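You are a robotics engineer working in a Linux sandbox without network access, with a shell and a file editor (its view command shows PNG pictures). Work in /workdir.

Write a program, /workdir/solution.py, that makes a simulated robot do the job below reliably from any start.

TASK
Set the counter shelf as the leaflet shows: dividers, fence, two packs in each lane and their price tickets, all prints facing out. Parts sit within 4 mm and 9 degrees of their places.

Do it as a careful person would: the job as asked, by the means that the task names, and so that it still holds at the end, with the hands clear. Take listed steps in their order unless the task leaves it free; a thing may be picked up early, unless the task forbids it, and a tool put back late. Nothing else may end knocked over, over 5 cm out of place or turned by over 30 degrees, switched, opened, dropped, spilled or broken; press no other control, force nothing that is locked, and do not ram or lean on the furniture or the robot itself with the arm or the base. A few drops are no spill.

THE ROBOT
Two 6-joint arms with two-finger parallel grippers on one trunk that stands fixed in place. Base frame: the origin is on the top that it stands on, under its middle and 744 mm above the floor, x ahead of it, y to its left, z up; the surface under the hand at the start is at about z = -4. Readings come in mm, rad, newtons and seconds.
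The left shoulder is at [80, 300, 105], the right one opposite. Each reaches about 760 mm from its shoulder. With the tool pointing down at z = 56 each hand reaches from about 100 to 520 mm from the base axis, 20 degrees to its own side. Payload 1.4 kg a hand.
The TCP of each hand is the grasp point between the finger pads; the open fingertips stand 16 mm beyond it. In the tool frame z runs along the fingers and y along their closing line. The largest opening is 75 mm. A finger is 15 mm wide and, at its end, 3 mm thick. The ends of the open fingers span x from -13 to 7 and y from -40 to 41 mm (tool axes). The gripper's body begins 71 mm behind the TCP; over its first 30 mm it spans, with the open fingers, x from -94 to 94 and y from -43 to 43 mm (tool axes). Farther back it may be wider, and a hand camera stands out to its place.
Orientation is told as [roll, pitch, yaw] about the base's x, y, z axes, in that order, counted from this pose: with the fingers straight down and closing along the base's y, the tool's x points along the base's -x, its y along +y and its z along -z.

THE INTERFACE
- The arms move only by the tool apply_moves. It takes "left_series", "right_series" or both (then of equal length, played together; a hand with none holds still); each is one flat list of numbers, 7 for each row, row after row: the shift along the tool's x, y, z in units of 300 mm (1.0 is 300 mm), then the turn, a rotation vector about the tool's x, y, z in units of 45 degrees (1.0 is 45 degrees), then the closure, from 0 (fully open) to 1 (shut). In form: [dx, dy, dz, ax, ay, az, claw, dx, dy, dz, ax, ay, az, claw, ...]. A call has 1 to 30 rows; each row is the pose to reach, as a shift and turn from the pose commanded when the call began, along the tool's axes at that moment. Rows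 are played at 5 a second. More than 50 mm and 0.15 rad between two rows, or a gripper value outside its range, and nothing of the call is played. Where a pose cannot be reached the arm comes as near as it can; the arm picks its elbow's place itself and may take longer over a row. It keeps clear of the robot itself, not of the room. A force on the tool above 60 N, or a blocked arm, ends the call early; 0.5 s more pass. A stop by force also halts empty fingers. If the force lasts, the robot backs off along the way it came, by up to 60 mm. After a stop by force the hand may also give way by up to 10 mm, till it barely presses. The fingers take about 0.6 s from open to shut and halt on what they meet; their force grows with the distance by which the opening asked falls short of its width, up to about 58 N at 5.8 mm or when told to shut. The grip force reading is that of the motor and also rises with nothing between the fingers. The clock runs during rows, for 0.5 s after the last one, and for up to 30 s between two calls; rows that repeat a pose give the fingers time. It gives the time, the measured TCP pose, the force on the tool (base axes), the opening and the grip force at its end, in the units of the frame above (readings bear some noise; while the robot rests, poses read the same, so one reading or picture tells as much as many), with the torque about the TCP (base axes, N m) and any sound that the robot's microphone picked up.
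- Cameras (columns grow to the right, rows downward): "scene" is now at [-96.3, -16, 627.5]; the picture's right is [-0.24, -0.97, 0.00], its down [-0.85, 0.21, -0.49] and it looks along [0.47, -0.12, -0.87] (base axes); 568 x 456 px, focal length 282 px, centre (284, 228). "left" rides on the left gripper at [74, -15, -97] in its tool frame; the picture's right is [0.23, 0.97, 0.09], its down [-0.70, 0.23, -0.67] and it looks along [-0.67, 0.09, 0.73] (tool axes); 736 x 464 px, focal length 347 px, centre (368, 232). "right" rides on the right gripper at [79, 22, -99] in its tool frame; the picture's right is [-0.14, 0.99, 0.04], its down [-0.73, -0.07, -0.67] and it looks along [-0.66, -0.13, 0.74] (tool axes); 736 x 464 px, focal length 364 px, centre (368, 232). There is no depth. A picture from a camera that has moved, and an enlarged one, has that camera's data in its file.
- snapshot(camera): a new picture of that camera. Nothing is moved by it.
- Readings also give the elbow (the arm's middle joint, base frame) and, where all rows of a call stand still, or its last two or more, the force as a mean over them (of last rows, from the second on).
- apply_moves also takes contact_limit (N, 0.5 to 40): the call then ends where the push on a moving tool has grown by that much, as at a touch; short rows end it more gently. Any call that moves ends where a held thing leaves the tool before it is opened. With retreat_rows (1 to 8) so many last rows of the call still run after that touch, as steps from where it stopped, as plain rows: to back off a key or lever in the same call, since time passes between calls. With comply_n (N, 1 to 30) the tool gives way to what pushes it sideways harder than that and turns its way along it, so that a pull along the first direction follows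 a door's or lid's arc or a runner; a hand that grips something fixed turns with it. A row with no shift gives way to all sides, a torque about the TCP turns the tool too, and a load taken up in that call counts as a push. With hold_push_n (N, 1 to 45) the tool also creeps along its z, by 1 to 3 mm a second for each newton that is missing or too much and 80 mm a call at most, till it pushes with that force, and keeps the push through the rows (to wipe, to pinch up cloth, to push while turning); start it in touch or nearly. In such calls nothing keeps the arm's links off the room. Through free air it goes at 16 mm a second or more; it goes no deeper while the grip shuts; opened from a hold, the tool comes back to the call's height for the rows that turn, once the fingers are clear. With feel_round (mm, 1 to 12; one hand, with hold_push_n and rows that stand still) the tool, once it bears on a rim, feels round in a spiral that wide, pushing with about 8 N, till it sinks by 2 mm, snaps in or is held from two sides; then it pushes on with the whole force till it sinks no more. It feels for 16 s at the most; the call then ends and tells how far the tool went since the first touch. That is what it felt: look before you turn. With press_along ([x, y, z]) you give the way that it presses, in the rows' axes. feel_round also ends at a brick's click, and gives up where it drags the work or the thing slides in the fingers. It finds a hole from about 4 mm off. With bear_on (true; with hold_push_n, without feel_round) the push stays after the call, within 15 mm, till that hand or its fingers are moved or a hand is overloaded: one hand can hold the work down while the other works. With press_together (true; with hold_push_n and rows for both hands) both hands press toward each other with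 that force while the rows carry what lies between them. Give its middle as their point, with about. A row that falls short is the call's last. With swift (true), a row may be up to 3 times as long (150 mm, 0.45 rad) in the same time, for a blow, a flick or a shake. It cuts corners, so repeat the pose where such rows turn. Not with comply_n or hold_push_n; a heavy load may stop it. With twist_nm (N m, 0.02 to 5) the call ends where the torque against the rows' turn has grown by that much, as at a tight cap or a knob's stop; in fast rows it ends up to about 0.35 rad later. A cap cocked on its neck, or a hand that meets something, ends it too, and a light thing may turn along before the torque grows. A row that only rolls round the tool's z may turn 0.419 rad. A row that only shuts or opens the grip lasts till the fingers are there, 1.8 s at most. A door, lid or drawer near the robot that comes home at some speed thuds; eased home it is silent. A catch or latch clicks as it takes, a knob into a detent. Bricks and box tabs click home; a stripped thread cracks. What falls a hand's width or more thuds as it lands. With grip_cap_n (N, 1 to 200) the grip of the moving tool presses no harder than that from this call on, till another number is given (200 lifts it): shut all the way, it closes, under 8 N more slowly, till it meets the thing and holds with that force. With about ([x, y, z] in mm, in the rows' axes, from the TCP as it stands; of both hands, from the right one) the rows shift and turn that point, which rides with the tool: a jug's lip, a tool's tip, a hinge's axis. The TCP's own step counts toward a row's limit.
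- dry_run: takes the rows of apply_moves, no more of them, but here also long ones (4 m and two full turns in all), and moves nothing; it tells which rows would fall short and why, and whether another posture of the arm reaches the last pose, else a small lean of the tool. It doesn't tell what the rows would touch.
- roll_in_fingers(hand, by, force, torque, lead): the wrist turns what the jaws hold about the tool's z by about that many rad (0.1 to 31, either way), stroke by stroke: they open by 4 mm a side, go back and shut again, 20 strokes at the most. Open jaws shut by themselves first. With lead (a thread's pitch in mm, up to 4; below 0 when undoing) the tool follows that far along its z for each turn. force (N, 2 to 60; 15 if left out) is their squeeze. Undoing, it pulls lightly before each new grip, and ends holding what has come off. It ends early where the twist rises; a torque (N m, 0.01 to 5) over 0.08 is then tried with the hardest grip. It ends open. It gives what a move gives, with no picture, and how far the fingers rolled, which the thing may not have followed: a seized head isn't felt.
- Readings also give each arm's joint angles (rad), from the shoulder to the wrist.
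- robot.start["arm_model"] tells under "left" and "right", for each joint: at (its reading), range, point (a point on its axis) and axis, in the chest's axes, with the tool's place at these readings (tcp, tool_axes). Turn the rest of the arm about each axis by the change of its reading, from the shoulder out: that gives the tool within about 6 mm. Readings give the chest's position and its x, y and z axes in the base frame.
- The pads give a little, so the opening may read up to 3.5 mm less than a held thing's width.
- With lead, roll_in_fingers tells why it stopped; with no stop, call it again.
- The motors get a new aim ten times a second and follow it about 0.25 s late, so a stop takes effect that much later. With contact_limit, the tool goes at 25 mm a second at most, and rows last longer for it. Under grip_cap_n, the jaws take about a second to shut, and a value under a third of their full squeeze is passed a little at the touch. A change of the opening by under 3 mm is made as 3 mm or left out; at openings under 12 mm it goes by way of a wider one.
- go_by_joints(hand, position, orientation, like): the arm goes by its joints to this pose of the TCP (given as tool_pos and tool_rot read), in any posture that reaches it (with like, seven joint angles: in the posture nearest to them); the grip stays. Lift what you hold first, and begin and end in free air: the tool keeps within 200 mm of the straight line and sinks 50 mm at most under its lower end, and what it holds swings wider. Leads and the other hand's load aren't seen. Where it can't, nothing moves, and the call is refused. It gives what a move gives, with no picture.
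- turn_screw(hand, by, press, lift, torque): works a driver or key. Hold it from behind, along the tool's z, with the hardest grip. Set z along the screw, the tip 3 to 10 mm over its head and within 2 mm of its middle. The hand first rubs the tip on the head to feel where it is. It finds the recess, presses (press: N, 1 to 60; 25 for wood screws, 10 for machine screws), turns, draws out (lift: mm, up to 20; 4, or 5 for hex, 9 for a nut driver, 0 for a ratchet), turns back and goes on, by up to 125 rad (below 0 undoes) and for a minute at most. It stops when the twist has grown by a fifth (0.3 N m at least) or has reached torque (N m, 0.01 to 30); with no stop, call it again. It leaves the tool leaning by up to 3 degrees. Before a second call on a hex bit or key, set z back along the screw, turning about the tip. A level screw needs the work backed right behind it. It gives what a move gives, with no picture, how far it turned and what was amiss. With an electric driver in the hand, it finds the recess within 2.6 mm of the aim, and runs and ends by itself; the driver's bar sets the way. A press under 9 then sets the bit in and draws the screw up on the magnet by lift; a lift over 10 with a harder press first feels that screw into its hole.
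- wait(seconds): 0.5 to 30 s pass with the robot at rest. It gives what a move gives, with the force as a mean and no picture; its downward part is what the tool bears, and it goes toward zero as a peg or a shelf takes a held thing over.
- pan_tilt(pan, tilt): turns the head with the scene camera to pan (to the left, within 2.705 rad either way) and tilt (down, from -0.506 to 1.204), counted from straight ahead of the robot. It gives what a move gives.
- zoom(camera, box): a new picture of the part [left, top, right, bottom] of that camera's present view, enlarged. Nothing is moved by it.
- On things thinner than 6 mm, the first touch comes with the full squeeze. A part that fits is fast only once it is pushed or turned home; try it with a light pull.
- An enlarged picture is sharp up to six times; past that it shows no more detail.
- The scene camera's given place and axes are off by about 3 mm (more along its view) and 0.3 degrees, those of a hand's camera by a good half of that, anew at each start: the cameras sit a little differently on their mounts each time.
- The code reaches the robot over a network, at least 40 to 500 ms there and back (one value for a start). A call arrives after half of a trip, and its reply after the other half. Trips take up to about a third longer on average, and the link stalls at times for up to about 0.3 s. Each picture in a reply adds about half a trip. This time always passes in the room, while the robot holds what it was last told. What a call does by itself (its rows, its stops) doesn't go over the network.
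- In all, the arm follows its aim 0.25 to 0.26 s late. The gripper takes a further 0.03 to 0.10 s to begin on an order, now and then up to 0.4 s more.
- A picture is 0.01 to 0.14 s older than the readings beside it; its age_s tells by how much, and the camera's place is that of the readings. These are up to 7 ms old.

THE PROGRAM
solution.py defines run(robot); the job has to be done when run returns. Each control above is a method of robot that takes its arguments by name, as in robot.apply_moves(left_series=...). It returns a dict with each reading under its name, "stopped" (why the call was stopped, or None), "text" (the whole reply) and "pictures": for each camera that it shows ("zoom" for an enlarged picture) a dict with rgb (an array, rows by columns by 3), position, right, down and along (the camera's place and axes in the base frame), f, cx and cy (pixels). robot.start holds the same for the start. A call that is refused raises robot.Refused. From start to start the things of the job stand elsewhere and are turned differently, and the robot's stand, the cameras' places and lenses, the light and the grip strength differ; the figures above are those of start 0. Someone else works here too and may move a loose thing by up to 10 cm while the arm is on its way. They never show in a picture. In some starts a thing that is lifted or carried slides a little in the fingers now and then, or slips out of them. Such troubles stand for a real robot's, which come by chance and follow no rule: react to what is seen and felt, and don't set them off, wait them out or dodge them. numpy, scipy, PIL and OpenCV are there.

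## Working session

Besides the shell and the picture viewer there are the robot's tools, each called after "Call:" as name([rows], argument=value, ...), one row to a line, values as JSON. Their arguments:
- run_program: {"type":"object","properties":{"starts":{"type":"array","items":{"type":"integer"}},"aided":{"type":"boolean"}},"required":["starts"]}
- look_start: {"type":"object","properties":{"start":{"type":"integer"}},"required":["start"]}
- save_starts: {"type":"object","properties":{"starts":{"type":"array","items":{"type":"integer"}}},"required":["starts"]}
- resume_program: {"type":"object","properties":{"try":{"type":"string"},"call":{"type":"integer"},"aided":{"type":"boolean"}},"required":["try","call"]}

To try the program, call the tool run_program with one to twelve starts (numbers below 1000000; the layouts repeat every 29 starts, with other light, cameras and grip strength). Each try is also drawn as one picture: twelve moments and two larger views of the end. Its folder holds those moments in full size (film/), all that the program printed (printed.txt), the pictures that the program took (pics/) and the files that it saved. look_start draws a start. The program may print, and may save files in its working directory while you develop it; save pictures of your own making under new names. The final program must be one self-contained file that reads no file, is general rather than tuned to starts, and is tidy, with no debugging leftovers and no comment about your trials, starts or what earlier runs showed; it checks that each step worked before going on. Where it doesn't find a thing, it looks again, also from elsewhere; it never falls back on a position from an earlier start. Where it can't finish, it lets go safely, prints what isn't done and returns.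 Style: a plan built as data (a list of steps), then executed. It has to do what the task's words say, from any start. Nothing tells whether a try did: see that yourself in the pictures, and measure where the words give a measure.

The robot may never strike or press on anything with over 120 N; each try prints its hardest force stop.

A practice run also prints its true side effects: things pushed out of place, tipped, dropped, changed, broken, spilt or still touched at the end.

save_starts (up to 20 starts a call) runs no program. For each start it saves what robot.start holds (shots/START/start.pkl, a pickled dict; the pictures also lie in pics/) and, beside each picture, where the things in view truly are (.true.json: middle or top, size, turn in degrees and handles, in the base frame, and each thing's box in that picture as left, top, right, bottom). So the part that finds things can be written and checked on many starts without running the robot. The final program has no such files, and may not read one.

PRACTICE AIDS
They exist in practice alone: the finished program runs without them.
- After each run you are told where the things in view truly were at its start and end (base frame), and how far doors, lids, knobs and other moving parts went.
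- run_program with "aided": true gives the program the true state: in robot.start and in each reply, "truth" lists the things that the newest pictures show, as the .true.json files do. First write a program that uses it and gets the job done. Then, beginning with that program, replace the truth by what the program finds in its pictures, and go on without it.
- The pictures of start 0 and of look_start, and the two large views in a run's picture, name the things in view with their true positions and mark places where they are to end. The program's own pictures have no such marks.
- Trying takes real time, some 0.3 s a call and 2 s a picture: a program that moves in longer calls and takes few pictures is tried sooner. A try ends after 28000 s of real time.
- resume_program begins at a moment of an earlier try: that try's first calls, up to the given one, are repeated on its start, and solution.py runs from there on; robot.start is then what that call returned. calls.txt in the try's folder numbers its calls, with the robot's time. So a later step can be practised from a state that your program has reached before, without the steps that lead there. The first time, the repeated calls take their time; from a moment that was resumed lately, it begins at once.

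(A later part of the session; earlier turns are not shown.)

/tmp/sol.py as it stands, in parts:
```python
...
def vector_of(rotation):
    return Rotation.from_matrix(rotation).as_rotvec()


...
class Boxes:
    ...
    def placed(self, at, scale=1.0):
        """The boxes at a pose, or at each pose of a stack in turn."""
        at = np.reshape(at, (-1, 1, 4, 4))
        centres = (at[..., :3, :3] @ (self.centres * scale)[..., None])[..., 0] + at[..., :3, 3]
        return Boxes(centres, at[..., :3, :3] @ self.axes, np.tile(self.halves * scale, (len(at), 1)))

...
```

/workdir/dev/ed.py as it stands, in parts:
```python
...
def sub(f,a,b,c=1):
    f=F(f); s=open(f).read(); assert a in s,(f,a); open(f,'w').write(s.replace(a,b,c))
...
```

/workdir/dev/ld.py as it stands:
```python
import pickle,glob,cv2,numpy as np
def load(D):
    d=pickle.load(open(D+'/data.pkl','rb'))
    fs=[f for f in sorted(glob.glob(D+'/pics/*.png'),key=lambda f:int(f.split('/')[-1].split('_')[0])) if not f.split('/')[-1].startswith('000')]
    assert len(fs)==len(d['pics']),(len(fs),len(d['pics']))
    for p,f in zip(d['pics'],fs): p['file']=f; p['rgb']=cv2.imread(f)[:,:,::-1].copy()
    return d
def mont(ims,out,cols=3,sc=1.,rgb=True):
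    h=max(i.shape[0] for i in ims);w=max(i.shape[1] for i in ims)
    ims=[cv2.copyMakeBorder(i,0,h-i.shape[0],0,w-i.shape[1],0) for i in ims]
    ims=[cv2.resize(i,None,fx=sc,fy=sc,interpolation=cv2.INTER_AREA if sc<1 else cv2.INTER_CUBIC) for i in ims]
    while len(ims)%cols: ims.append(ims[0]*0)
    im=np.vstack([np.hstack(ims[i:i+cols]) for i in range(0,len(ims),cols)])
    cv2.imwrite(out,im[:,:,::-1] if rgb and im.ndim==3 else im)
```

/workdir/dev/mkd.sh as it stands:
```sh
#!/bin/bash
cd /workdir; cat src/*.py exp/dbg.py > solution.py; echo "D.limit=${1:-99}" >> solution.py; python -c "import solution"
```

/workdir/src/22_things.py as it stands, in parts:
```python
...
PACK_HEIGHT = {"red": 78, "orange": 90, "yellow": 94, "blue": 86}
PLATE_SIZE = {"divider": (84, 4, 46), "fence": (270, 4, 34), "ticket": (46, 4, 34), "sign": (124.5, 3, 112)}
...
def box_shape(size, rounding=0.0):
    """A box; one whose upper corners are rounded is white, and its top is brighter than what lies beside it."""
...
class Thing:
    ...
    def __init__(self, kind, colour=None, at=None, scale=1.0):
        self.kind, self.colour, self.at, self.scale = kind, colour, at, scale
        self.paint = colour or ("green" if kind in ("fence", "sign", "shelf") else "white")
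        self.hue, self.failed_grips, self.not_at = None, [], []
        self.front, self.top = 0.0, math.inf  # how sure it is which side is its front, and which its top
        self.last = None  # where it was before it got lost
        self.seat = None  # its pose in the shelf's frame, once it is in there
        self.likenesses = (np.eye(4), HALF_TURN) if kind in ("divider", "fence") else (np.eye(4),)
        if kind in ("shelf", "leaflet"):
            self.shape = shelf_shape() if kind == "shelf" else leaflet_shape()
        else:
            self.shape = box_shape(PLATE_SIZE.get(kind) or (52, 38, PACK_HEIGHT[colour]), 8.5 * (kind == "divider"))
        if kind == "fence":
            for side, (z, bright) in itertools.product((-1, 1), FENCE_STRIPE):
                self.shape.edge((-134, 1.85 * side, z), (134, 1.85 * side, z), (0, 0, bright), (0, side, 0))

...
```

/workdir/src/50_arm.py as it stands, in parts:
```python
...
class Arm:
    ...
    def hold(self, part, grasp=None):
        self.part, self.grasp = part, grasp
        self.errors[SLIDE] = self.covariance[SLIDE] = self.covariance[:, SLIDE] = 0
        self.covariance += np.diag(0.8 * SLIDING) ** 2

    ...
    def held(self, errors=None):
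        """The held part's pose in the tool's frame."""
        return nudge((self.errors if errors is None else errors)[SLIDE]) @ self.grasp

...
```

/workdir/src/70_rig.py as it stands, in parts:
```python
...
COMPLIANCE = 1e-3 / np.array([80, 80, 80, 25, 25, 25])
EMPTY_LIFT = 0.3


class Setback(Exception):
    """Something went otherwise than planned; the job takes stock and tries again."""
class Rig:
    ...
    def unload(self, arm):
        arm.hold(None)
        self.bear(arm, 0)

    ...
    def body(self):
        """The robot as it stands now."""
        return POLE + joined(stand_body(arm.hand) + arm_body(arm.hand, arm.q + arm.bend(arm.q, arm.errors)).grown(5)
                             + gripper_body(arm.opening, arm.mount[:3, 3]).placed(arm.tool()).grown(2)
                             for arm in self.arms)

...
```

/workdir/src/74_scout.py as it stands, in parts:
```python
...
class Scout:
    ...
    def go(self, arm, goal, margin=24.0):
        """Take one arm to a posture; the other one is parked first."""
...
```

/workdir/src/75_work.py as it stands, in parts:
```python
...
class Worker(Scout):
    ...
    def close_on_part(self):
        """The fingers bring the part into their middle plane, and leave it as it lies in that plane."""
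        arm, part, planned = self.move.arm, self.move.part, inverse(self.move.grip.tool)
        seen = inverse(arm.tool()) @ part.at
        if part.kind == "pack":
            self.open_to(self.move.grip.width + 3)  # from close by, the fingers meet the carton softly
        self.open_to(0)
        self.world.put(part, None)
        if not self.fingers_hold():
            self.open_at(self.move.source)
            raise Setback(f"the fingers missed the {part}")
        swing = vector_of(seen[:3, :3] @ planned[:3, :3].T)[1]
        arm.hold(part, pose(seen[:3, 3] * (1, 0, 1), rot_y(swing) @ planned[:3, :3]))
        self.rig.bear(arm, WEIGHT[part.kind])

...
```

```bash
cd /workdir && grep -n -A32 "MOVE red pack" runs/037_start49/log.txt | head -45 | cut -c1-190; cat dev/m.py; cat dev/rp.py | head -40; ls runs/037_start49 | grep -v jpg; ls runs/037_start49/pics | head -5
```

```text
183:   358 c627 MOVE red pack ('right', 'shelf', 2.1, [83.0, 129.0], [357.0, 111.0], 'z', [0.0, 0.47, -0.88], 'y', [-1.0, 0.0, 0.0])
184-   363 c630   locate r True s0.78/296 [-0.6  0.9  2.   0.4 -0.  -0. ]
185-   365 c631   open 69.9 69.8 0.1
186-   365 c632   locate r True s0.76/302 [-0.1  0.3  0.2  0.1  0.   0.1]
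187-   365 c632   refit red pack True #66 s0.85/155 [-0.1  0.2  0.1 -0.   0.  -0.1] front 1.3 False ERR [-0.2 -2.9  0.5] t0
188-   369 c633   glide 4 off [ 0.1 -0.7 -0.4] trim [ 0.  -0.1  0.3]
189-   369 c634   locate r True s0.77/291 [ 0.4 -0.4 -0.3  0.   0.1 -0. ]
190-   369 c634   refit red pack True #67 s0.88/155 [ 0.2 -0.3 -0.2 -0.   0.  -0.2] front 4.0 False ERR [ 0.1 -2.8  0.3] t0
191-   373 c635   glide 7 off [ 0.5 -1.1  0.7] trim [0.  0.1 0.3]
192-   373 c636   locate r True s0.80/278 [ 0.6  0.6  1.   0.2  0.  -0.1]
193-   373 c636   refit red pack True #68 s0.88/155 [ 0.4  0.5  0.5  0.   0.  -0.1] front 7.2 False ERR [-0.3 -2.3  0.9] t0
194-   375 c637   open 0 49.1 8.5
195-   379 c638   glide 6 off [-0.2  0.8 -0.7] trim [-0.1  0.4  1.2]
196-   383 c643   locate r True s0.74/901 [ 0.1 -0.5 -0.5  0.2 -0.1  0.1]
197-   383 c645   locate r True s0.74/903 [ 0.1 -0.2 -0.2  0.1 -0.   0.1]
198-   383 c645   shelf r True #69 s0.78/316 [ 0.2 -0.1 -0.2  0.  -0.   0. ]
199-   383 c645   part [True, False] [-0.2 -0.3 -0.2  0.   0.3 -0. ]
200-   383 c645   hold pack [-1.7 -0.3  0.5  0.   0.3 -0. ] foot [-23.1 -17.7  83.6   0.2   1.2   0.9] ERR [ 0.4 -0.2  0.1] t2 F [-5.1, -9.0, -4.8]
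201-   390 c646   glide 11 off [0.2 0.8 1.4] trim [-0.1  0.2  1.3]
202-   390 c648   locate r True s0.78/685 [ 1.7 -0.2  0.1 -0.  -0.1 -0.2]
203-   390 c648   shelf r True #70 s0.74/279 [ 0.6 -0.2  0.1 -0.  -0.   0. ]
204-   390 c648   part [True, True] [-0.1 -0.2 -0.4 -0.1  0.3 -0. ]
205-   390 c648   hold pack [-1.6 -0.2  0.4 -0.1  0.3 -0. ] foot [-1.8 -0.6 54.5  0.1  0.2  0.3] ERR [1.5 0.3 0.1] t1 F [0.3, 1.3, 0.2]
206-   394 c649   glide 5 off [-0.8  0.5  0.2] trim [-0.1 -0.   1.2]
207-   397 c650   glide 5 off [-0.7  0.1  0.7] trim [-0.1 -0.   1.2]
208-   401 c651   glide 5 off [-0.3  0.6  2.1] trim [-0.1 -0.   1.2]
209-   404 c652   glide 5 off [-0.8 -0.4 -0.1] trim [-0.1 -0.   1.2]
210-   408 c653   glide 5 off [-0.7  0.8  0.4] trim [-0.1 -0.   1.2]
211-   408 c655   locate r True s0.67/553 [-1.3  1.9  0.7  0.2 -0.1 -0. ]
212-   408 c655   shelf r True #71 s0.58/310 [-0.4  0.9  0.1  0.  -0.  -0. ]
213-   408 c655   part [True, False] [-0.2 -0.3 -0.4 -0.1  0.3 -0. ]
214-   408 c655   hold pack [-1.7 -0.3  0.3 -0.1  0.3 -0. ] foot [0.9 0.1 2.  0.1 0.  0.2] ERR [ 0.6  0.1 -0.1] t1 F [3.5, 3.1, 0.9]
215-   408 c657   locate r True s0.68/552 [-0.4  0.1  0.3  0.1 -0.  -0. ]
--
386:   688 c935 MOVE red pack ('left', 'shelf', 0.6, [481.0, 272.0], [316.0, 98.0], 'z', [0.0, 0.17, -0.98], 'y', [-1.0, 0.0, 0.0])
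387-   695 c938   locate l True s0.58/440 [ 0.5 -0.8 -1.2  0.1  0.1 -0.5]
388-   697 c939   open 69.9 69.4 0.1
389-   697 c940   locate l True s0.64/433 [ 0.3  0.2 -0.   0.  -0.  -0.3]
390-   697 c940   refit red pack True #128 s0.93/155 [ 0.1  0.3 -0.1  0.  -0.   0.5] front 1.8 False ERR [-1.  -0.6 -0.4] t0
391-   700 c941   glide 5 off [0.3 0.6 1.5] trim [0.2 0.1 0.3]
392-   700 c942   locate l True s0.64/379 [ 0.4 -0.9  0.5 -0.  -0.  -0.3]
393-   700 c942   refit red pack True #129 s0.92/155 [ 0.2 -0.5  0.3  0.  -0.   0.1] front 3.9 False ERR [-0.4 -0.5 -0.1] t0
394-   705 c943   glide 8 off [ 0.6  0.7 -0.6] trim [ 0.1 -0.   0.1]
395-   705 c944   locate l True s0.69/291 [ 0.1  1.  -0.1 -0.  -0.  -0.1]
396-   705 c944   refit red pack True #130 s0.87/155 [-0.   0.6  0.   0.  -0.  -0. ] front 6.5 False ERR [-1.  -0.4 -0. ] t0
import sys,glob; sys.path.insert(0,'/workdir/dev')
from ld import *
D=glob.glob('/workdir/runs/'+sys.argv[1])[0]; cols=int(sys.argv[2]); sc=float(sys.argv[3]); fs=[]
for n in sys.argv[4:]:
    if '_start' in n: D=glob.glob('/workdir/runs/'+n)[0]
    else: fs+=sorted(glob.glob(f'{D}/f{int(n):03d}*.jpg' if n.isdigit() else f'{D}/{n}'))
ims=[cv2.imread(f) for f in fs]
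for i,f in zip(ims,fs): cv2.putText(i,f.split('start')[-1],(4,18),0,.6,(0,0,255),2)
mont(ims,'/workdir/v/a.png',cols,sc,False)
import sys,pickle,glob
def replies(run):
    f=open(glob.glob('/workdir/runs/'+run)[0]+'/replies.pkl','rb'); out={}
    while True:
        try: e=pickle.load(f)
        except EOFError: return out
        out[e[0]]=e
if __name__=='__main__':
    R=replies(sys.argv[1])
    for c in sys.argv[2:]:
        e=R[int(c)]; print(c,e[1],[l[:420] for l in e[3]['text'].splitlines() if not l.startswith(('left_','right_','chest','head','time'))], e[3].get('right_joint angles'),e[3].get('left_joint angles'))
calls.txt
film
film.png
log.txt
pics
printed.txt
replies.pkl
solution.py
start.pkl
truth.txt
000_left.json
000_left.png
000_right.json
000_right.png
000_scene.json
```

```bash
cd /workdir && cat src/30_vision.py
```

```text
# ---------------------------------------------------------------------------
# Pictures, and fitting shapes to their edges
# ---------------------------------------------------------------------------

DIRECTIONS = 12


def camera_pose(picture):
    axes = np.column_stack([picture["right"], picture["down"], picture["along"]])
    return pose(picture["position"], Rotation.from_matrix(axes).as_matrix())


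class View:
    """A picture with its camera, and the parts of the robot that stand in its way."""

    def __init__(self, picture, at=None, blockers=Boxes()):
        self.at = camera_pose(picture) if at is None else at
        self.rgb = np.ascontiguousarray(picture["rgb"], dtype=np.uint8)
        self.f = float(picture["f"])
        self.centre = np.array([picture["cx"], picture["cy"]]) - 0.5
        self.size = np.array(self.rgb.shape[1::-1])
        self.blockers = blockers
        self.white = np.full(3, 150.0)

    @property
    def eye(self):
        return self.at[:3, 3]

    def move_to(self, at):
        self.at, self.blockers = at, self.blockers.placed(at @ inverse(self.at))

    def local(self, points):
        return (points - self.eye) @ self.at[:3, :3]

    def pixels(self, points):
        local = self.local(np.asarray(points, float))
        return self.centre + self.f * local[..., :2] / np.maximum(local[..., 2:], 1.0)

    def shows(self, points, border=0):
        pixels = self.pixels(points)
        inside = np.all((pixels >= border) & (pixels <= self.size - 1 - border), axis=-1)
        return inside & (self.local(points)[..., 2] > 20)

    def sees(self, points, blockers=Boxes(), border=0):
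        return self.shows(points, border) & ~(self.blockers + blockers).hide(self.eye, points).any(axis=1)

    def flow(self, points):
        """How each point's pixel changes as the point moves: N x 2 x 3."""
        local = self.local(points)
        axes = self.at[:3, :3].T
        slope = (local[:, :2] / local[:, 2:])[:, :, None]
        return (axes[None, :2] - slope * axes[2]) * (self.f / local[:, 2])[:, None, None]

    def rays(self, pixels):
        flat = (np.asarray(pixels, float) - self.centre) / self.f
        return np.concatenate([flat, np.ones_like(flat[..., :1])], axis=-1) @ self.at[:3, :3].T

    def at_height(self, pixels, z):
        rays = self.rays(pixels)
        return self.eye + rays * (z - self.eye[2]) / rays[..., 2:]

    def sample(self, pixels):
        """The picture's colours at a 2-d array of pixel places."""
        return cv2.remap(self.rgb, pixels.astype(np.float32), None, cv2.INTER_LINEAR,
                         borderMode=cv2.BORDER_REPLICATE).astype(np.float32)

    def balance(self, points):
        """Take the colour seen at most of these points as white."""
        if len(points) > 20:
            self.white = np.median(self.sample(self.pixels(points)[None])[0], axis=0) + 1

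    def tint(self, points):
        """Hue (degrees, -60 to 300), saturation and brightness at these points."""
        if not len(points):
            return np.zeros((3, 0))
        pixels = self.pixels(points).reshape(len(points), -1, 2)
        rgb = sum(self.sample(pixels + 0.5 * corner[1:]) for corner in SIGNS[:4]) / (4 * self.white)
        hue, saturation, brightness = cv2.split(cv2.cvtColor(rgb.astype(np.float32), cv2.COLOR_RGB2HSV))
        return np.reshape([(hue + 60) % 360 - 60, saturation, brightness], (3, *points.shape[:-1]))

    @cached_property
    def edge_maps(self):
        """For each edge direction, each pixel's distance (quarter pixels) from an edge that runs so."""
        xx = yy = xy = 0
        for channel in cv2.split(self.rgb):
            smooth = np.log(cv2.GaussianBlur(channel.astype(np.float32), (0, 0), 1.0) + 25)
            dx, dy = cv2.Sobel(smooth, cv2.CV_32F, 1, 0), cv2.Sobel(smooth, cv2.CV_32F, 0, 1)
            xx, yy, xy = xx + dx * dx, yy + dy * dy, xy + dx * dy
        angle, strength = 0.5 * np.arctan2(2 * xy, xx - yy), np.sqrt((xx + yy) / 3) * 1000
        floor = max(60.0, 2.2 * float(np.median(strength[::3, ::3])))
        rows, columns = np.nonzero(cv2.Canny((strength * np.cos(angle)).astype(np.int16),
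                                             (strength * np.sin(angle)).astype(np.int16),
                                             floor, 1.5 * floor, L2gradient=True))
        maps = np.ones((DIRECTIONS, *angle.shape), np.uint8)
        for k, layer in enumerate(maps):
            layer[rows, columns] = np.cos(2 * (angle[rows, columns] - k * math.pi / DIRECTIONS)) < 0.8
            layer[:] = np.minimum(4 * cv2.distanceTransform(layer, cv2.DIST_L2, 3).clip(0, 64) + 0.5, 255)
        return maps

    def nearness(self, pixels, tangents, reach):
        """How near (0 to 1) each pixel is to an edge along its tangent; 0 outside the picture."""
        kind = np.rint(np.arctan2(tangents[..., 0], -tangents[..., 1]) * DIRECTIONS / math.pi).astype(int)
        index = np.rint(pixels).astype(int)
        column, row = np.clip(index[..., 0], 0, self.size[0] - 1), np.clip(index[..., 1], 0, self.size[1] - 1)
        near = np.maximum(0.0, 1 - (self.edge_maps[kind % DIRECTIONS, row, column] / (4.0 * reach)) ** 2)
        return near * (column == index[..., 0]) * (row == index[..., 1])

    def edge_offsets(self, points, directions, bright, reach):
        """Across each edge point: the normal, and the offset and clarity of the nearest clear edge."""
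        flow = self.flow(points)
        tangents = unit(np.einsum("nij,nj->ni", flow, directions))
        normals = tangents[:, ::-1] * [1, -1]
        side = np.sign(np.einsum("ni,nij,nj->n", normals, flow, bright))
        steps = np.arange(-2 * math.ceil(reach) - 4, 2 * math.ceil(reach) + 5) / 2
        line = self.pixels(points)[:, None] + normals[:, None] * steps[:, None]
        profile = sum(self.sample(line + tangents[:, None] * along) for along in (-2, -1, 0, 1, 2)) / 5
        slope = ndimage.gaussian_filter1d(profile, 1.4, axis=1, order=1, mode="nearest") * 2
        slope /= profile.mean(axis=(1, 2), keepdims=True) + 25
        strength = np.where(side[:, None] == 0, np.sqrt((slope ** 2).mean(axis=2)),
                            slope.mean(axis=2) * side[:, None])
        middle, before, after = strength[:, 3:-3], strength[:, 2:-4], strength[:, 4:-2]
        peak = (middle > before) & (middle >= after) & (middle > 0.008)
        merit = peak * middle / (np.abs(middle) + 0.03) * np.exp(-(steps[3:-3] / reach) ** 2)
        rows, best = np.arange(len(points)), merit.argmax(axis=1)
        a, b, c = before[rows, best], middle[rows, best], after[rows, best]
        offsets = steps[3:-3][best] + 0.25 * (a - c) / np.minimum(a - 2 * b + c, -1e-9)
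        found = merit[rows, best] > 0
        clarity = found * b * b / (b * b + 0.018 ** 2)
        return np.einsum("ni,nij->nj", normals, flow), offsets * found, clarity


def freedom(shift=(0, 0, 0), turn=(0, 0, 0), size=0.0, axes=np.eye(3)):
    """The expected errors of a pose, as columns of (shift, turn, growth)."""
    columns = np.zeros((7, 7))
    columns[:3, :3], columns[3:6, 3:6], columns[6, 6] = axes * shift, axes * turn, size
    return columns[:, columns.any(axis=0)]


def point_motion(points, pivot):
    """How points move with a shift, a turn and a growth about the pivot: N x 3 x 7."""
    arm = points - pivot
    out = np.zeros((len(points), 3, 7))
    out[:, :, :3] = np.eye(3)
    out[:, :, 3:6] = np.cross(np.eye(3), arm[:, None]).transpose(0, 2, 1)
    out[:, :, 6] = arm
    return out


class Fit:
    """The pose of a shape that best explains the edges in some views.

    It may differ from the guess by a mix of the columns of `loose`, about `pivot`.
    """

    def __init__(self, views, shape, guess, scale, loose, pivot=None, blockers=Boxes()):
        self.views, self.shape, self.blockers = views, shape, blockers
        self.guess, self.guessed_scale, self.loose = guess, scale, loose
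        self.pivot = guess[:3, 3] if pivot is None else pivot
        self.mix = np.zeros(loose.shape[1])
        self.information = np.zeros((7, 7))
        self.support = self.seen = 0.0

    @property
    def change(self):
        return self.loose @ self.mix

    @property
    def merit(self):
        """The support, less something for how far the fit has strayed."""
        return self.support - (0.002 + 0.3 / max(self.seen, 12)) * self.mix @ self.mix

    @property
    def verdict(self):
        """Whether the views show the shape; None if too little of it is in sight."""
        return self.support > (0.3 if self.shape.faint else 0.4) if self.seen >= 25 else None

    @property
    def scale(self):
        return self.guessed_scale * (1 + self.change[6])

    @property
    def at(self):
        change = self.change
        turn = rot_of(change[3:6])
        arm = (1 + change[6]) * turn @ (self.guess[:3, 3] - self.pivot)
        return pose(self.pivot + change[:3] + arm, turn @ self.guess[:3, :3])

    def edges(self, view):
        rows = self.shape.in_sight(view, self.at, self.scale, self.blockers)
        return rows[:, :3], rows[:, 3:6], rows[:, 6:9], rows[:, 14]

    def refine(self, reaches=(4, 3, 2, 2)):
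        for reach in reaches:
            table = [np.zeros((0, 10))]
            for view in self.views:
                points, directions, bright, trust = self.edges(view)
                if len(points):
                    across, offsets, clarity = view.edge_offsets(points, directions, bright, reach)
                    slopes = np.einsum("ni,nij->nj", across, point_motion(points, self.pivot + self.change[:3]))
                    trust = trust / (1 + np.sum((across * SHAPE_NOISE / EDGE_NOISE) ** 2, axis=1))
                    table.append(np.column_stack([slopes, offsets, clarity, trust]))
            table = np.vstack(table)
            slopes, (offsets, clarity, trust) = table[:, :7], table[:, 7:].T
            rates, step = slopes @ self.loose, np.zeros_like(self.mix)
            for width in (0.6 * reach, 0.4 * reach, 0.3 * reach):
                weights = trust * clarity / (1 + ((offsets - rates @ step) / width) ** 2) ** 2
                step = np.linalg.solve(rates.T @ (rates * weights[:, None]) + np.eye(len(step)),
                                       rates.T @ (weights * offsets) - self.mix)
            self.mix = self.mix + step
            self.information = slopes.T @ (slopes * weights[:, None])
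            self.seen = len(offsets)
            self.support = float(np.sum(clarity * np.exp(-((offsets - rates @ step) / 1.2) ** 2))) / max(self.seen, 12)
        return self

    def search(self, tries=1500, rivals=3):
        """Find the pose from far off: breed random mixes on the edge maps, and refine the best."""
        random = np.random.default_rng(0)
        parts = []
        for view in self.views:
            points, directions, _, trust = self.edges(view)
            some = random.permutation(len(points))[:240 // len(self.views)]
            if len(some):
                flow = view.flow(points[some])
                rate = (flow @ point_motion(points[some], self.pivot) @ self.loose).reshape(2 * len(some), -1)
                parts.append((view, view.pixels(points[some]), np.einsum("nij,nj->ni", flow, directions[some]),
                              rate, np.sqrt(trust[some])))
        if not parts:
            return self
        rates, total = np.vstack([part[3] for part in parts]), sum(part[4].sum() for part in parts)
        gains, ways = np.linalg.eigh(rates.T @ rates * 2 / len(rates))
        gains = np.sqrt(np.maximum(gains, 1e-9))
        mixes = random.normal(size=(tries, len(gains))) * 1.2
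        mixes[0] = 0
        reach = max(4.0, 0.35 * gains.max())
        while True:
            merit = sum(view.nearness(pixels + (mixes @ rate.T).reshape(len(mixes), -1, 2), tangents, reach) @ weights
                        for view, pixels, tangents, rate, weights in parts) / total
            mixes = mixes[np.argsort(0.002 * (mixes ** 2).sum(axis=1) - merit)]
            done = reach <= 2.5
            mixes = mixes[apart(mixes @ ways * gains, 3.0 if done else 0.6 * reach, rivals if done else 16)]
            if done:
                break
            brood = random.normal(size=(tries // 32, *mixes.shape)) * np.minimum(0.35 * reach / gains, 0.6) @ ways.T
            mixes = np.vstack([mixes, *(mixes + brood)])
            reach = max(2.5, 0.7 * reach)
        start, results = self.mix, []
        for mix in mixes:
            self.mix = start + mix
            self.refine((3, 2))
            results.append((self.merit, self.mix))
        self.mix = max(results, key=lambda result: result[0])[1]
        return self.refine((2, 2))


def apart(points, distance, count):
    """The numbers of the first points that keep this distance from those before them."""
    left, chosen = np.arange(len(points)), []
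    while len(left) and len(chosen) < count:
        chosen.append(left[0])
        left = left[np.linalg.norm(points[left] - points[left[0]], axis=1) > distance]
    return chosen
```

```bash
cd /workdir && sed -n 215,228p runs/037_start49/log.txt | cut -c1-200; ls runs/037_start49/pics | grep png | wc -l; grep -nE "^ *(64[2-9]|65[0-9]|66[0-5]) " runs/037_start49/calls.txt | cut -c1-150; head -3 runs/037_start49/calls.txt | cut -c1-200
```

```text
   408 c657   locate r True s0.68/552 [-0.4  0.1  0.3  0.1 -0.  -0. ]
   408 c657   shelf r True #72 s0.59/308 [-0.1  0.1  0.  -0.  -0.  -0. ]
   408 c657   part [True, True] [-0.1 -0.3 -0.5 -0.1  0.3 -0. ]
   408 c657   hold pack [-1.7 -0.3  0.2 -0.1  0.3 -0. ] foot [1.  0.2 2.  0.1 0.  0.2] ERR [ 0.6  0.1 -0.1] t1 F [3.5, 3.1, 0.9]
   412 c658   glide 1 off [ 0.2  0.3 -0.2] trim [-0.1 -0.   1.2]
   414 c659   open 58.9 59.3 0.1
   419 c660   glide 14 off [ 0.9 -0.1 -1.7] trim [-0.1 -0.   0.3]
   419 c662   locate r True s0.66/813 [ 0.8 -1.  -0.8  0.   0.1  0. ]
   419 c662   shelf r True #73 s0.69/306 [ 0.3 -0.6 -0.4  0.   0.   0. ]
   419 c662   refit red pack True #74 s0.61/248 [-0.4  2.6 -0.   0.  -0.   0.4] front 11.1 [-104.3   44.1   55.     0.     0.    -0.4] ERR [ 0.5 -0.5 -0.2] t0
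   419 c662 STEP pack red True
   424 c666   locate r True s0.76/1642 [ 0.  -0.8  0.   0.1  0.3  0.3]
   424 c666   refit orange pack None #75 s-0.08/0.0 [0. 0. 0. 0. 0. 0.] front 0.0 False ERR [ 2.1  1.6 -0.2] t0
   424 c666   refit blue pack True #76 s0.95/155 [-0.7  0.1 -0.2 -0.   0.   0.1] front 0.0 False ERR [ 1.1 -1.  -0.3] t0
391
642:642 383.5 s zoom
643:643 383.7 s snapshot
644:644 383.9 s zoom
645:645 384.1 s snapshot
646:646 389.5 s apply_moves
647:647 389.5 s zoom
648:648 389.7 s snapshot
649:649 394.0 s apply_moves
650:650 397.4 s apply_moves
651:651 400.8 s apply_moves
652:652 404.2 s apply_moves
653:653 407.6 s apply_moves
654:654 407.6 s zoom
655:655 407.8 s snapshot
656:656 408.7 s zoom
657:657 408.9 s snapshot
658:658 412.3 s apply_moves
659:659 413.6 s apply_moves
660:660 418.8 s apply_moves
661:661 418.9 s zoom
662:662 419.1 s snapshot
663:663 419.5 s zoom
664:664 419.7 s snapshot
665:665 423.7 s apply_moves
1 0.9 s go_by_joints
2 5.5 s apply_moves
3 6.3 s go_by_joints
```

```bash
cd /workdir && python dev/m.py 037_start49 2 1.0 72 74 && ls runs/037_start49/pics | grep png | sed -n 170,190p
```

```text
1332_right.png
1334_right.png
1336_right.png
1338_right.png
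1342_zoom.png
1344_zoom.png
1345_right.png
1346_zoom.png
1347_right.png
1349_zoom.png
1350_right.png
1353_zoom.png
1354_right.png
1357_zoom.png
1358_right.png
1360_right.png
1364_zoom.png
1367_zoom.png
1368_zoom.png
1369_zoom.png
153_zoom.png
```

View /workdir/v/a.png

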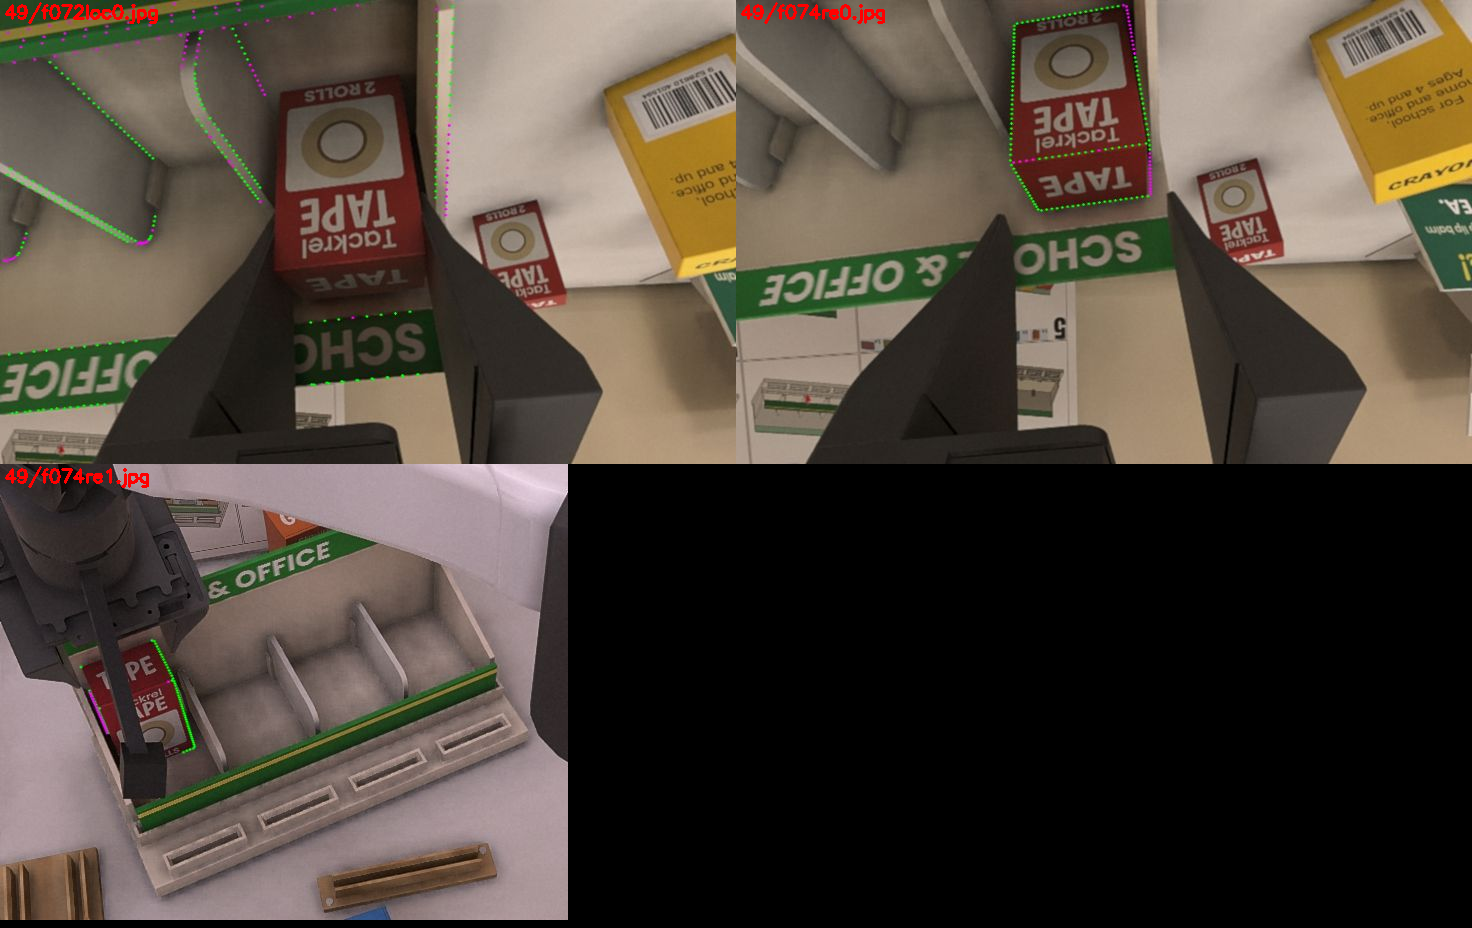

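```bash
cd /workdir && for r in runs/041_*; do echo $r; cat $r/printed.txt | head -8 | cut -c1-330; done; cat dev/ed.py; grep -n "\.shape\b" src/*.py | cut -c1-150
```

```text
runs/041_start32
cpu 24 calls 180
runs/041_start49
cpu 21 calls 158
runs/041_start52
cpu 21 calls 180
runs/041_start61
cpu 24 calls 138
runs/041_start78
cpu 22 calls 160
runs/041_start81
cpu 22 calls 185
import glob
def F(f): return glob.glob(f'/workdir/src/{f}*')[0] if f[0].isdigit() else '/workdir/'+f
def sub(f,a,b,c=1):
    f=F(f); s=open(f).read(); assert a in s,(f,a); open(f,'w').write(s.replace(a,b,c))
def span(f,a,b,new):
    """replace from a up to (not including) b; b=None: to the end"""
    f=F(f); s=open(f).read(); i=s.index(a); j=len(s) if b is None else s.index(b,i+1); open(f,'w').write(s[:i]+new+s[j:])
src/22_things.py:113:            self.shape = shelf_shape() if kind == "shelf" else leaflet_shape()
src/22_things.py:115:            self.shape = box_shape(PLATE_SIZE.get(kind) or (52, 38, PACK_HEIGHT[colour]), 8.5 * (kind == "divider"))
src/22_things.py:118:                self.shape.edge((-134, 1.85 * side, z), (134, 1.85 * side, z), (0, 0, bright), (0, side, 0))
src/22_things.py:125:        return self.shape.body.halves[0] * self.scale
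src/22_things.py:128:        return self.shape.body.placed(self.at if at is None else at, self.scale)
src/30_vision.py:23:        self.size = np.array(self.rgb.shape[1::-1])
src/30_vision.py:81:        return np.reshape([(hue + 60) % 360 - 60, saturation, brightness], (3, *points.shape[:-1]))
src/30_vision.py:96:        maps = np.ones((DIRECTIONS, *angle.shape), np.uint8)
src/30_vision.py:158:        self.views, self.shape, self.blockers = views, shape, blockers
src/30_vision.py:161:        self.mix = np.zeros(loose.shape[1])
src/30_vision.py:177:        return self.support > (0.3 if self.shape.faint else 0.4) if self.seen >= 25 else None
src/30_vision.py:191:        rows = self.shape.in_sight(view, self.at, self.scale, self.blockers)
src/30_vision.py:245:            brood = random.normal(size=(tries // 32, *mixes.shape)) * np.minimum(0.35 * reach / gains, 0.6) @ ways.T
src/40_survey.py:39:        return np.sum(has_colour(tint, thing.paint, slack)) / max(tint.shape[1], 12), 0.0
src/40_survey.py:41:    return min(1.0, 2 * len(hues) / max(tint.shape[1], 12)), float(np.median(hues)) if len(hues) else 0.0
src/40_survey.py:89:    mask = np.zeros(GRID.shape[:2], np.uint8)
src/40_survey.py:104:    places = (cells + 80) @ (padded.shape[1], 1)
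src/40_survey.py:108:        steps = np.rint(((top - middle) @ turn.T)[:, :2] / CELL).astype(int) @ (padded.shape[1], 1)
src/40_survey.py:131:    return sweep(view, shelf.shape.lines(scale), top, TABLE, mask, 3, 2 * math.pi)
src/40_survey.py:137:    fit = max((Fit([view], shelf.shape, at, scale, loose).search(700, 2) for at, scale in guesses),
src/40_survey.py:139:    fit = fit and Fit([view], shelf.shape, fit.at, fit.scale, 0.4 * loose).search(700, 2)
src/40_survey.py:148:        rough = Fit([overview], leaflet.shape, pose(shelf.at[:3, 3] + (x, y, LEAFLET_FOOT), upright), 1.0,
src/40_survey.py:150:        fits.append(Fit([view], leaflet.shape, rough.at, rough.scale, freedom((5, 5, 0), (0, 0, 0.015), 0.015),
src/40_survey.py:171:            seen = view.sees(points.reshape(-1, 3), blockers).reshape(flat.shape[:2])
src/40_survey.py:188:    rows = thing.shape.lines(thing.scale)
src/40_survey.py:206:        fit = Fit([view], thing.shape, at, thing.scale, loose, blockers=blockers).refine((4, 3, 3))
src/40_survey.py:208:            fit = max(fit, Fit([view], thing.shape, fit.at, thing.scale, 2 * loose, blockers=blockers).search(320, 2),
src/40_survey.py:211:            out.append((fit.support * share * min(1.0, 0.55 + fit.seen / len(thing.shape.lines(1))), hue, fit.at))
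src/42_fallen.py:25:        self.lines = np.random.default_rng(0).permutation(part.shape.lines(part.scale))
src/42_fallen.py:67:    pixels = np.argwhere(traces.colour ** 4 > random.random(traces.colour.shape))[:, ::-1]
src/42_fallen.py:111:        fit = Fit(views, part.shape, at, part.scale, tumbling(part, at, 2.5), blockers=blockers).search(500, 2)
src/45_world.py:19:        self.bare, self.taken, self.racks = (np.zeros(GRID.shape[:2], bool) for _ in range(3))
src/45_world.py:41:            rows.append(thing.shape.placed_rows(thing.at, thing.scale))
src/45_world.py:43:            count += len(thing.shape.body)
src/45_world.py:181:        tiles = [mask.reshape(-1, CLUTTER_CELLS, mask.shape[1] // CLUTTER_CELLS, CLUTTER_CELLS).mean(axis=(1, 3))
src/50_arm.py:134:            fits = [self.learn(view, self.part.shape, self.part.scale, seems, noise, blockers)
src/60_plan.py:130:        outline, eye = part.shape.rows[::12, :3] * part.scale, (grip.tool @ self.arm.mount)[:3, 3]
src/70_rig.py:142:        size = np.array(self.pictures["scene"]["rgb"].shape[1::-1])
src/74_scout.py:18:        self.unseen = np.ones(GRID[::10, ::10].shape[:2])
src/74_scout.py:36:        fit = Fit([self.look(arm)], shelf.shape, shelf.at, shelf.scale, freedom((1, 1, 1)), blockers=blockers).refine()
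src/74_scout.py:81:        self.unseen[view.sees(points.reshape(-1, 3), bodies(self.world.known)).reshape(self.unseen.shape)] *= left
src/74_scout.py:109:            if merit > (0.55 if part.shape.faint else 0.42) and finds and gap(finds[0], at)[0] < 6:
src/74_scout.py:192:            return Fit([view], shelf.shape, at, shelf.scale, spread * freedom((1, 1, 0), (0, 0, 0.005)),
src/74_scout.py:229:                fits.append(Fit(views, part.shape, at, part.scale, loose * (width, width, 1, 1, 1, width),
src/74_scout.py:262:        points, blockers = apply(shelf.at, shelf.shape.rows[::12, :3] * shelf.scale), bodies(world.known).grown(-1)
```

```bash
cd /workdir; for r in runs/041_*; do echo $r; grep -E "PRINT|SOUND" $r/log.txt | head -8 | cut -c1-260; done; git -C /workdir status 2>/dev/null | head -1; diff -rq src dev/old/src_037
```

```text
runs/041_start32
   167 c107 PRINT test
   222 c140 PRINT test
   242 c147 PRINT the red pack faces the other way
   292 c179 PRINT test
runs/041_start49
   148 c89 PRINT test
   200 c120 PRINT test
   272 c151 PRINT test
   292 c158 PRINT the orange pack faces the other way
runs/041_start52
   165 c89 PRINT test
   250 c121 PRINT test
   292 c145 SOUND heard: crack
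   296 c146 PRINT test
   351 c179 PRINT test
runs/041_start61
   128 c84 PRINT the red pack faces the other way
   180 c115 PRINT test
   214 c133 SOUND heard: crack
   218 c134 PRINT test
   230 c138 PRINT the shelf has been moved
runs/041_start78
   200 c90 PRINT test
   221 c97 PRINT the orange pack faces the other way
   285 c128 PRINT test
   341 c159 PRINT test
runs/041_start81
   147 c88 PRINT test
   214 c120 PRINT test
   267 c153 PRINT test
   339 c184 PRINT test
Files src/50_arm.py and dev/old/src_037/50_arm.py differ
Files src/60_plan.py and dev/old/src_037/60_plan.py differ
Files src/70_rig.py and dev/old/src_037/70_rig.py differ
Files src/75_work.py and dev/old/src_037/75_work.py differ
```

```bash
cd /workdir && PYTHONPATH=dev python - <<'E'
from ed import *
sub('22','''        self.seat = None  # its pose in the shelf's frame, once it is in there
''','''        self.seat = None  # its pose in the shelf's frame, once it is in there
        self.give = np.zeros(3)  # how far it is pressed in along each axis
''')
sub('22','''            self.shape = box_shape(PLATE_SIZE.get(kind) or (52, 38, PACK_HEIGHT[colour]), 8.5 * (kind == "divider"))
''','''            self.size = PLATE_SIZE.get(kind) or (52, 38, PACK_HEIGHT[colour])
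            self.shape = box_shape(self.size, 8.5 * (kind == "divider"))
''')
sub('22','''        return self.shape.body.placed(self.at if at is None else at, self.scale)
''','''        return self.shape.body.placed(self.at if at is None else at, self.scale)

    def press_in(self, axis, by):
        """Note that a carton has become so much narrower along this axis."""
        if self.kind == "pack":
            self.give = np.maximum(self.give + by * np.abs(axis).round(), 0)
            self.shape = box_shape(self.size - self.give / self.scale)
''')
sub('75','''        swing = vector_of(seen''','''        part.press_in(planned[1, :3], self.move.grip.width - arm.opening)
        swing = vector_of(seen''')
sub('70','''        arm.hold(None)
''','''        arm.part.press_in(arm.held()[1, :3], -SPRING_BACK)
        arm.hold(None)
''')
sub('70','''EMPTY_LIFT = 0.3
''','''EMPTY_LIFT = 0.3
# By how much a squeezed carton widens again when it is let go.
SPRING_BACK = 1.3
''')
E
grep -n "unload" src/*.py exp/e3[12].py; dev/mkd.sh; cp -r src dev/old/src_042
```

```text
src/70_rig.py:123:    def unload(self, arm):
src/75_work.py:196:        self.rig.unload(arm)
src/75_work.py:217:        self.rig.unload(arm)
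src/75_work.py:229:            self.rig.unload(arm)
```

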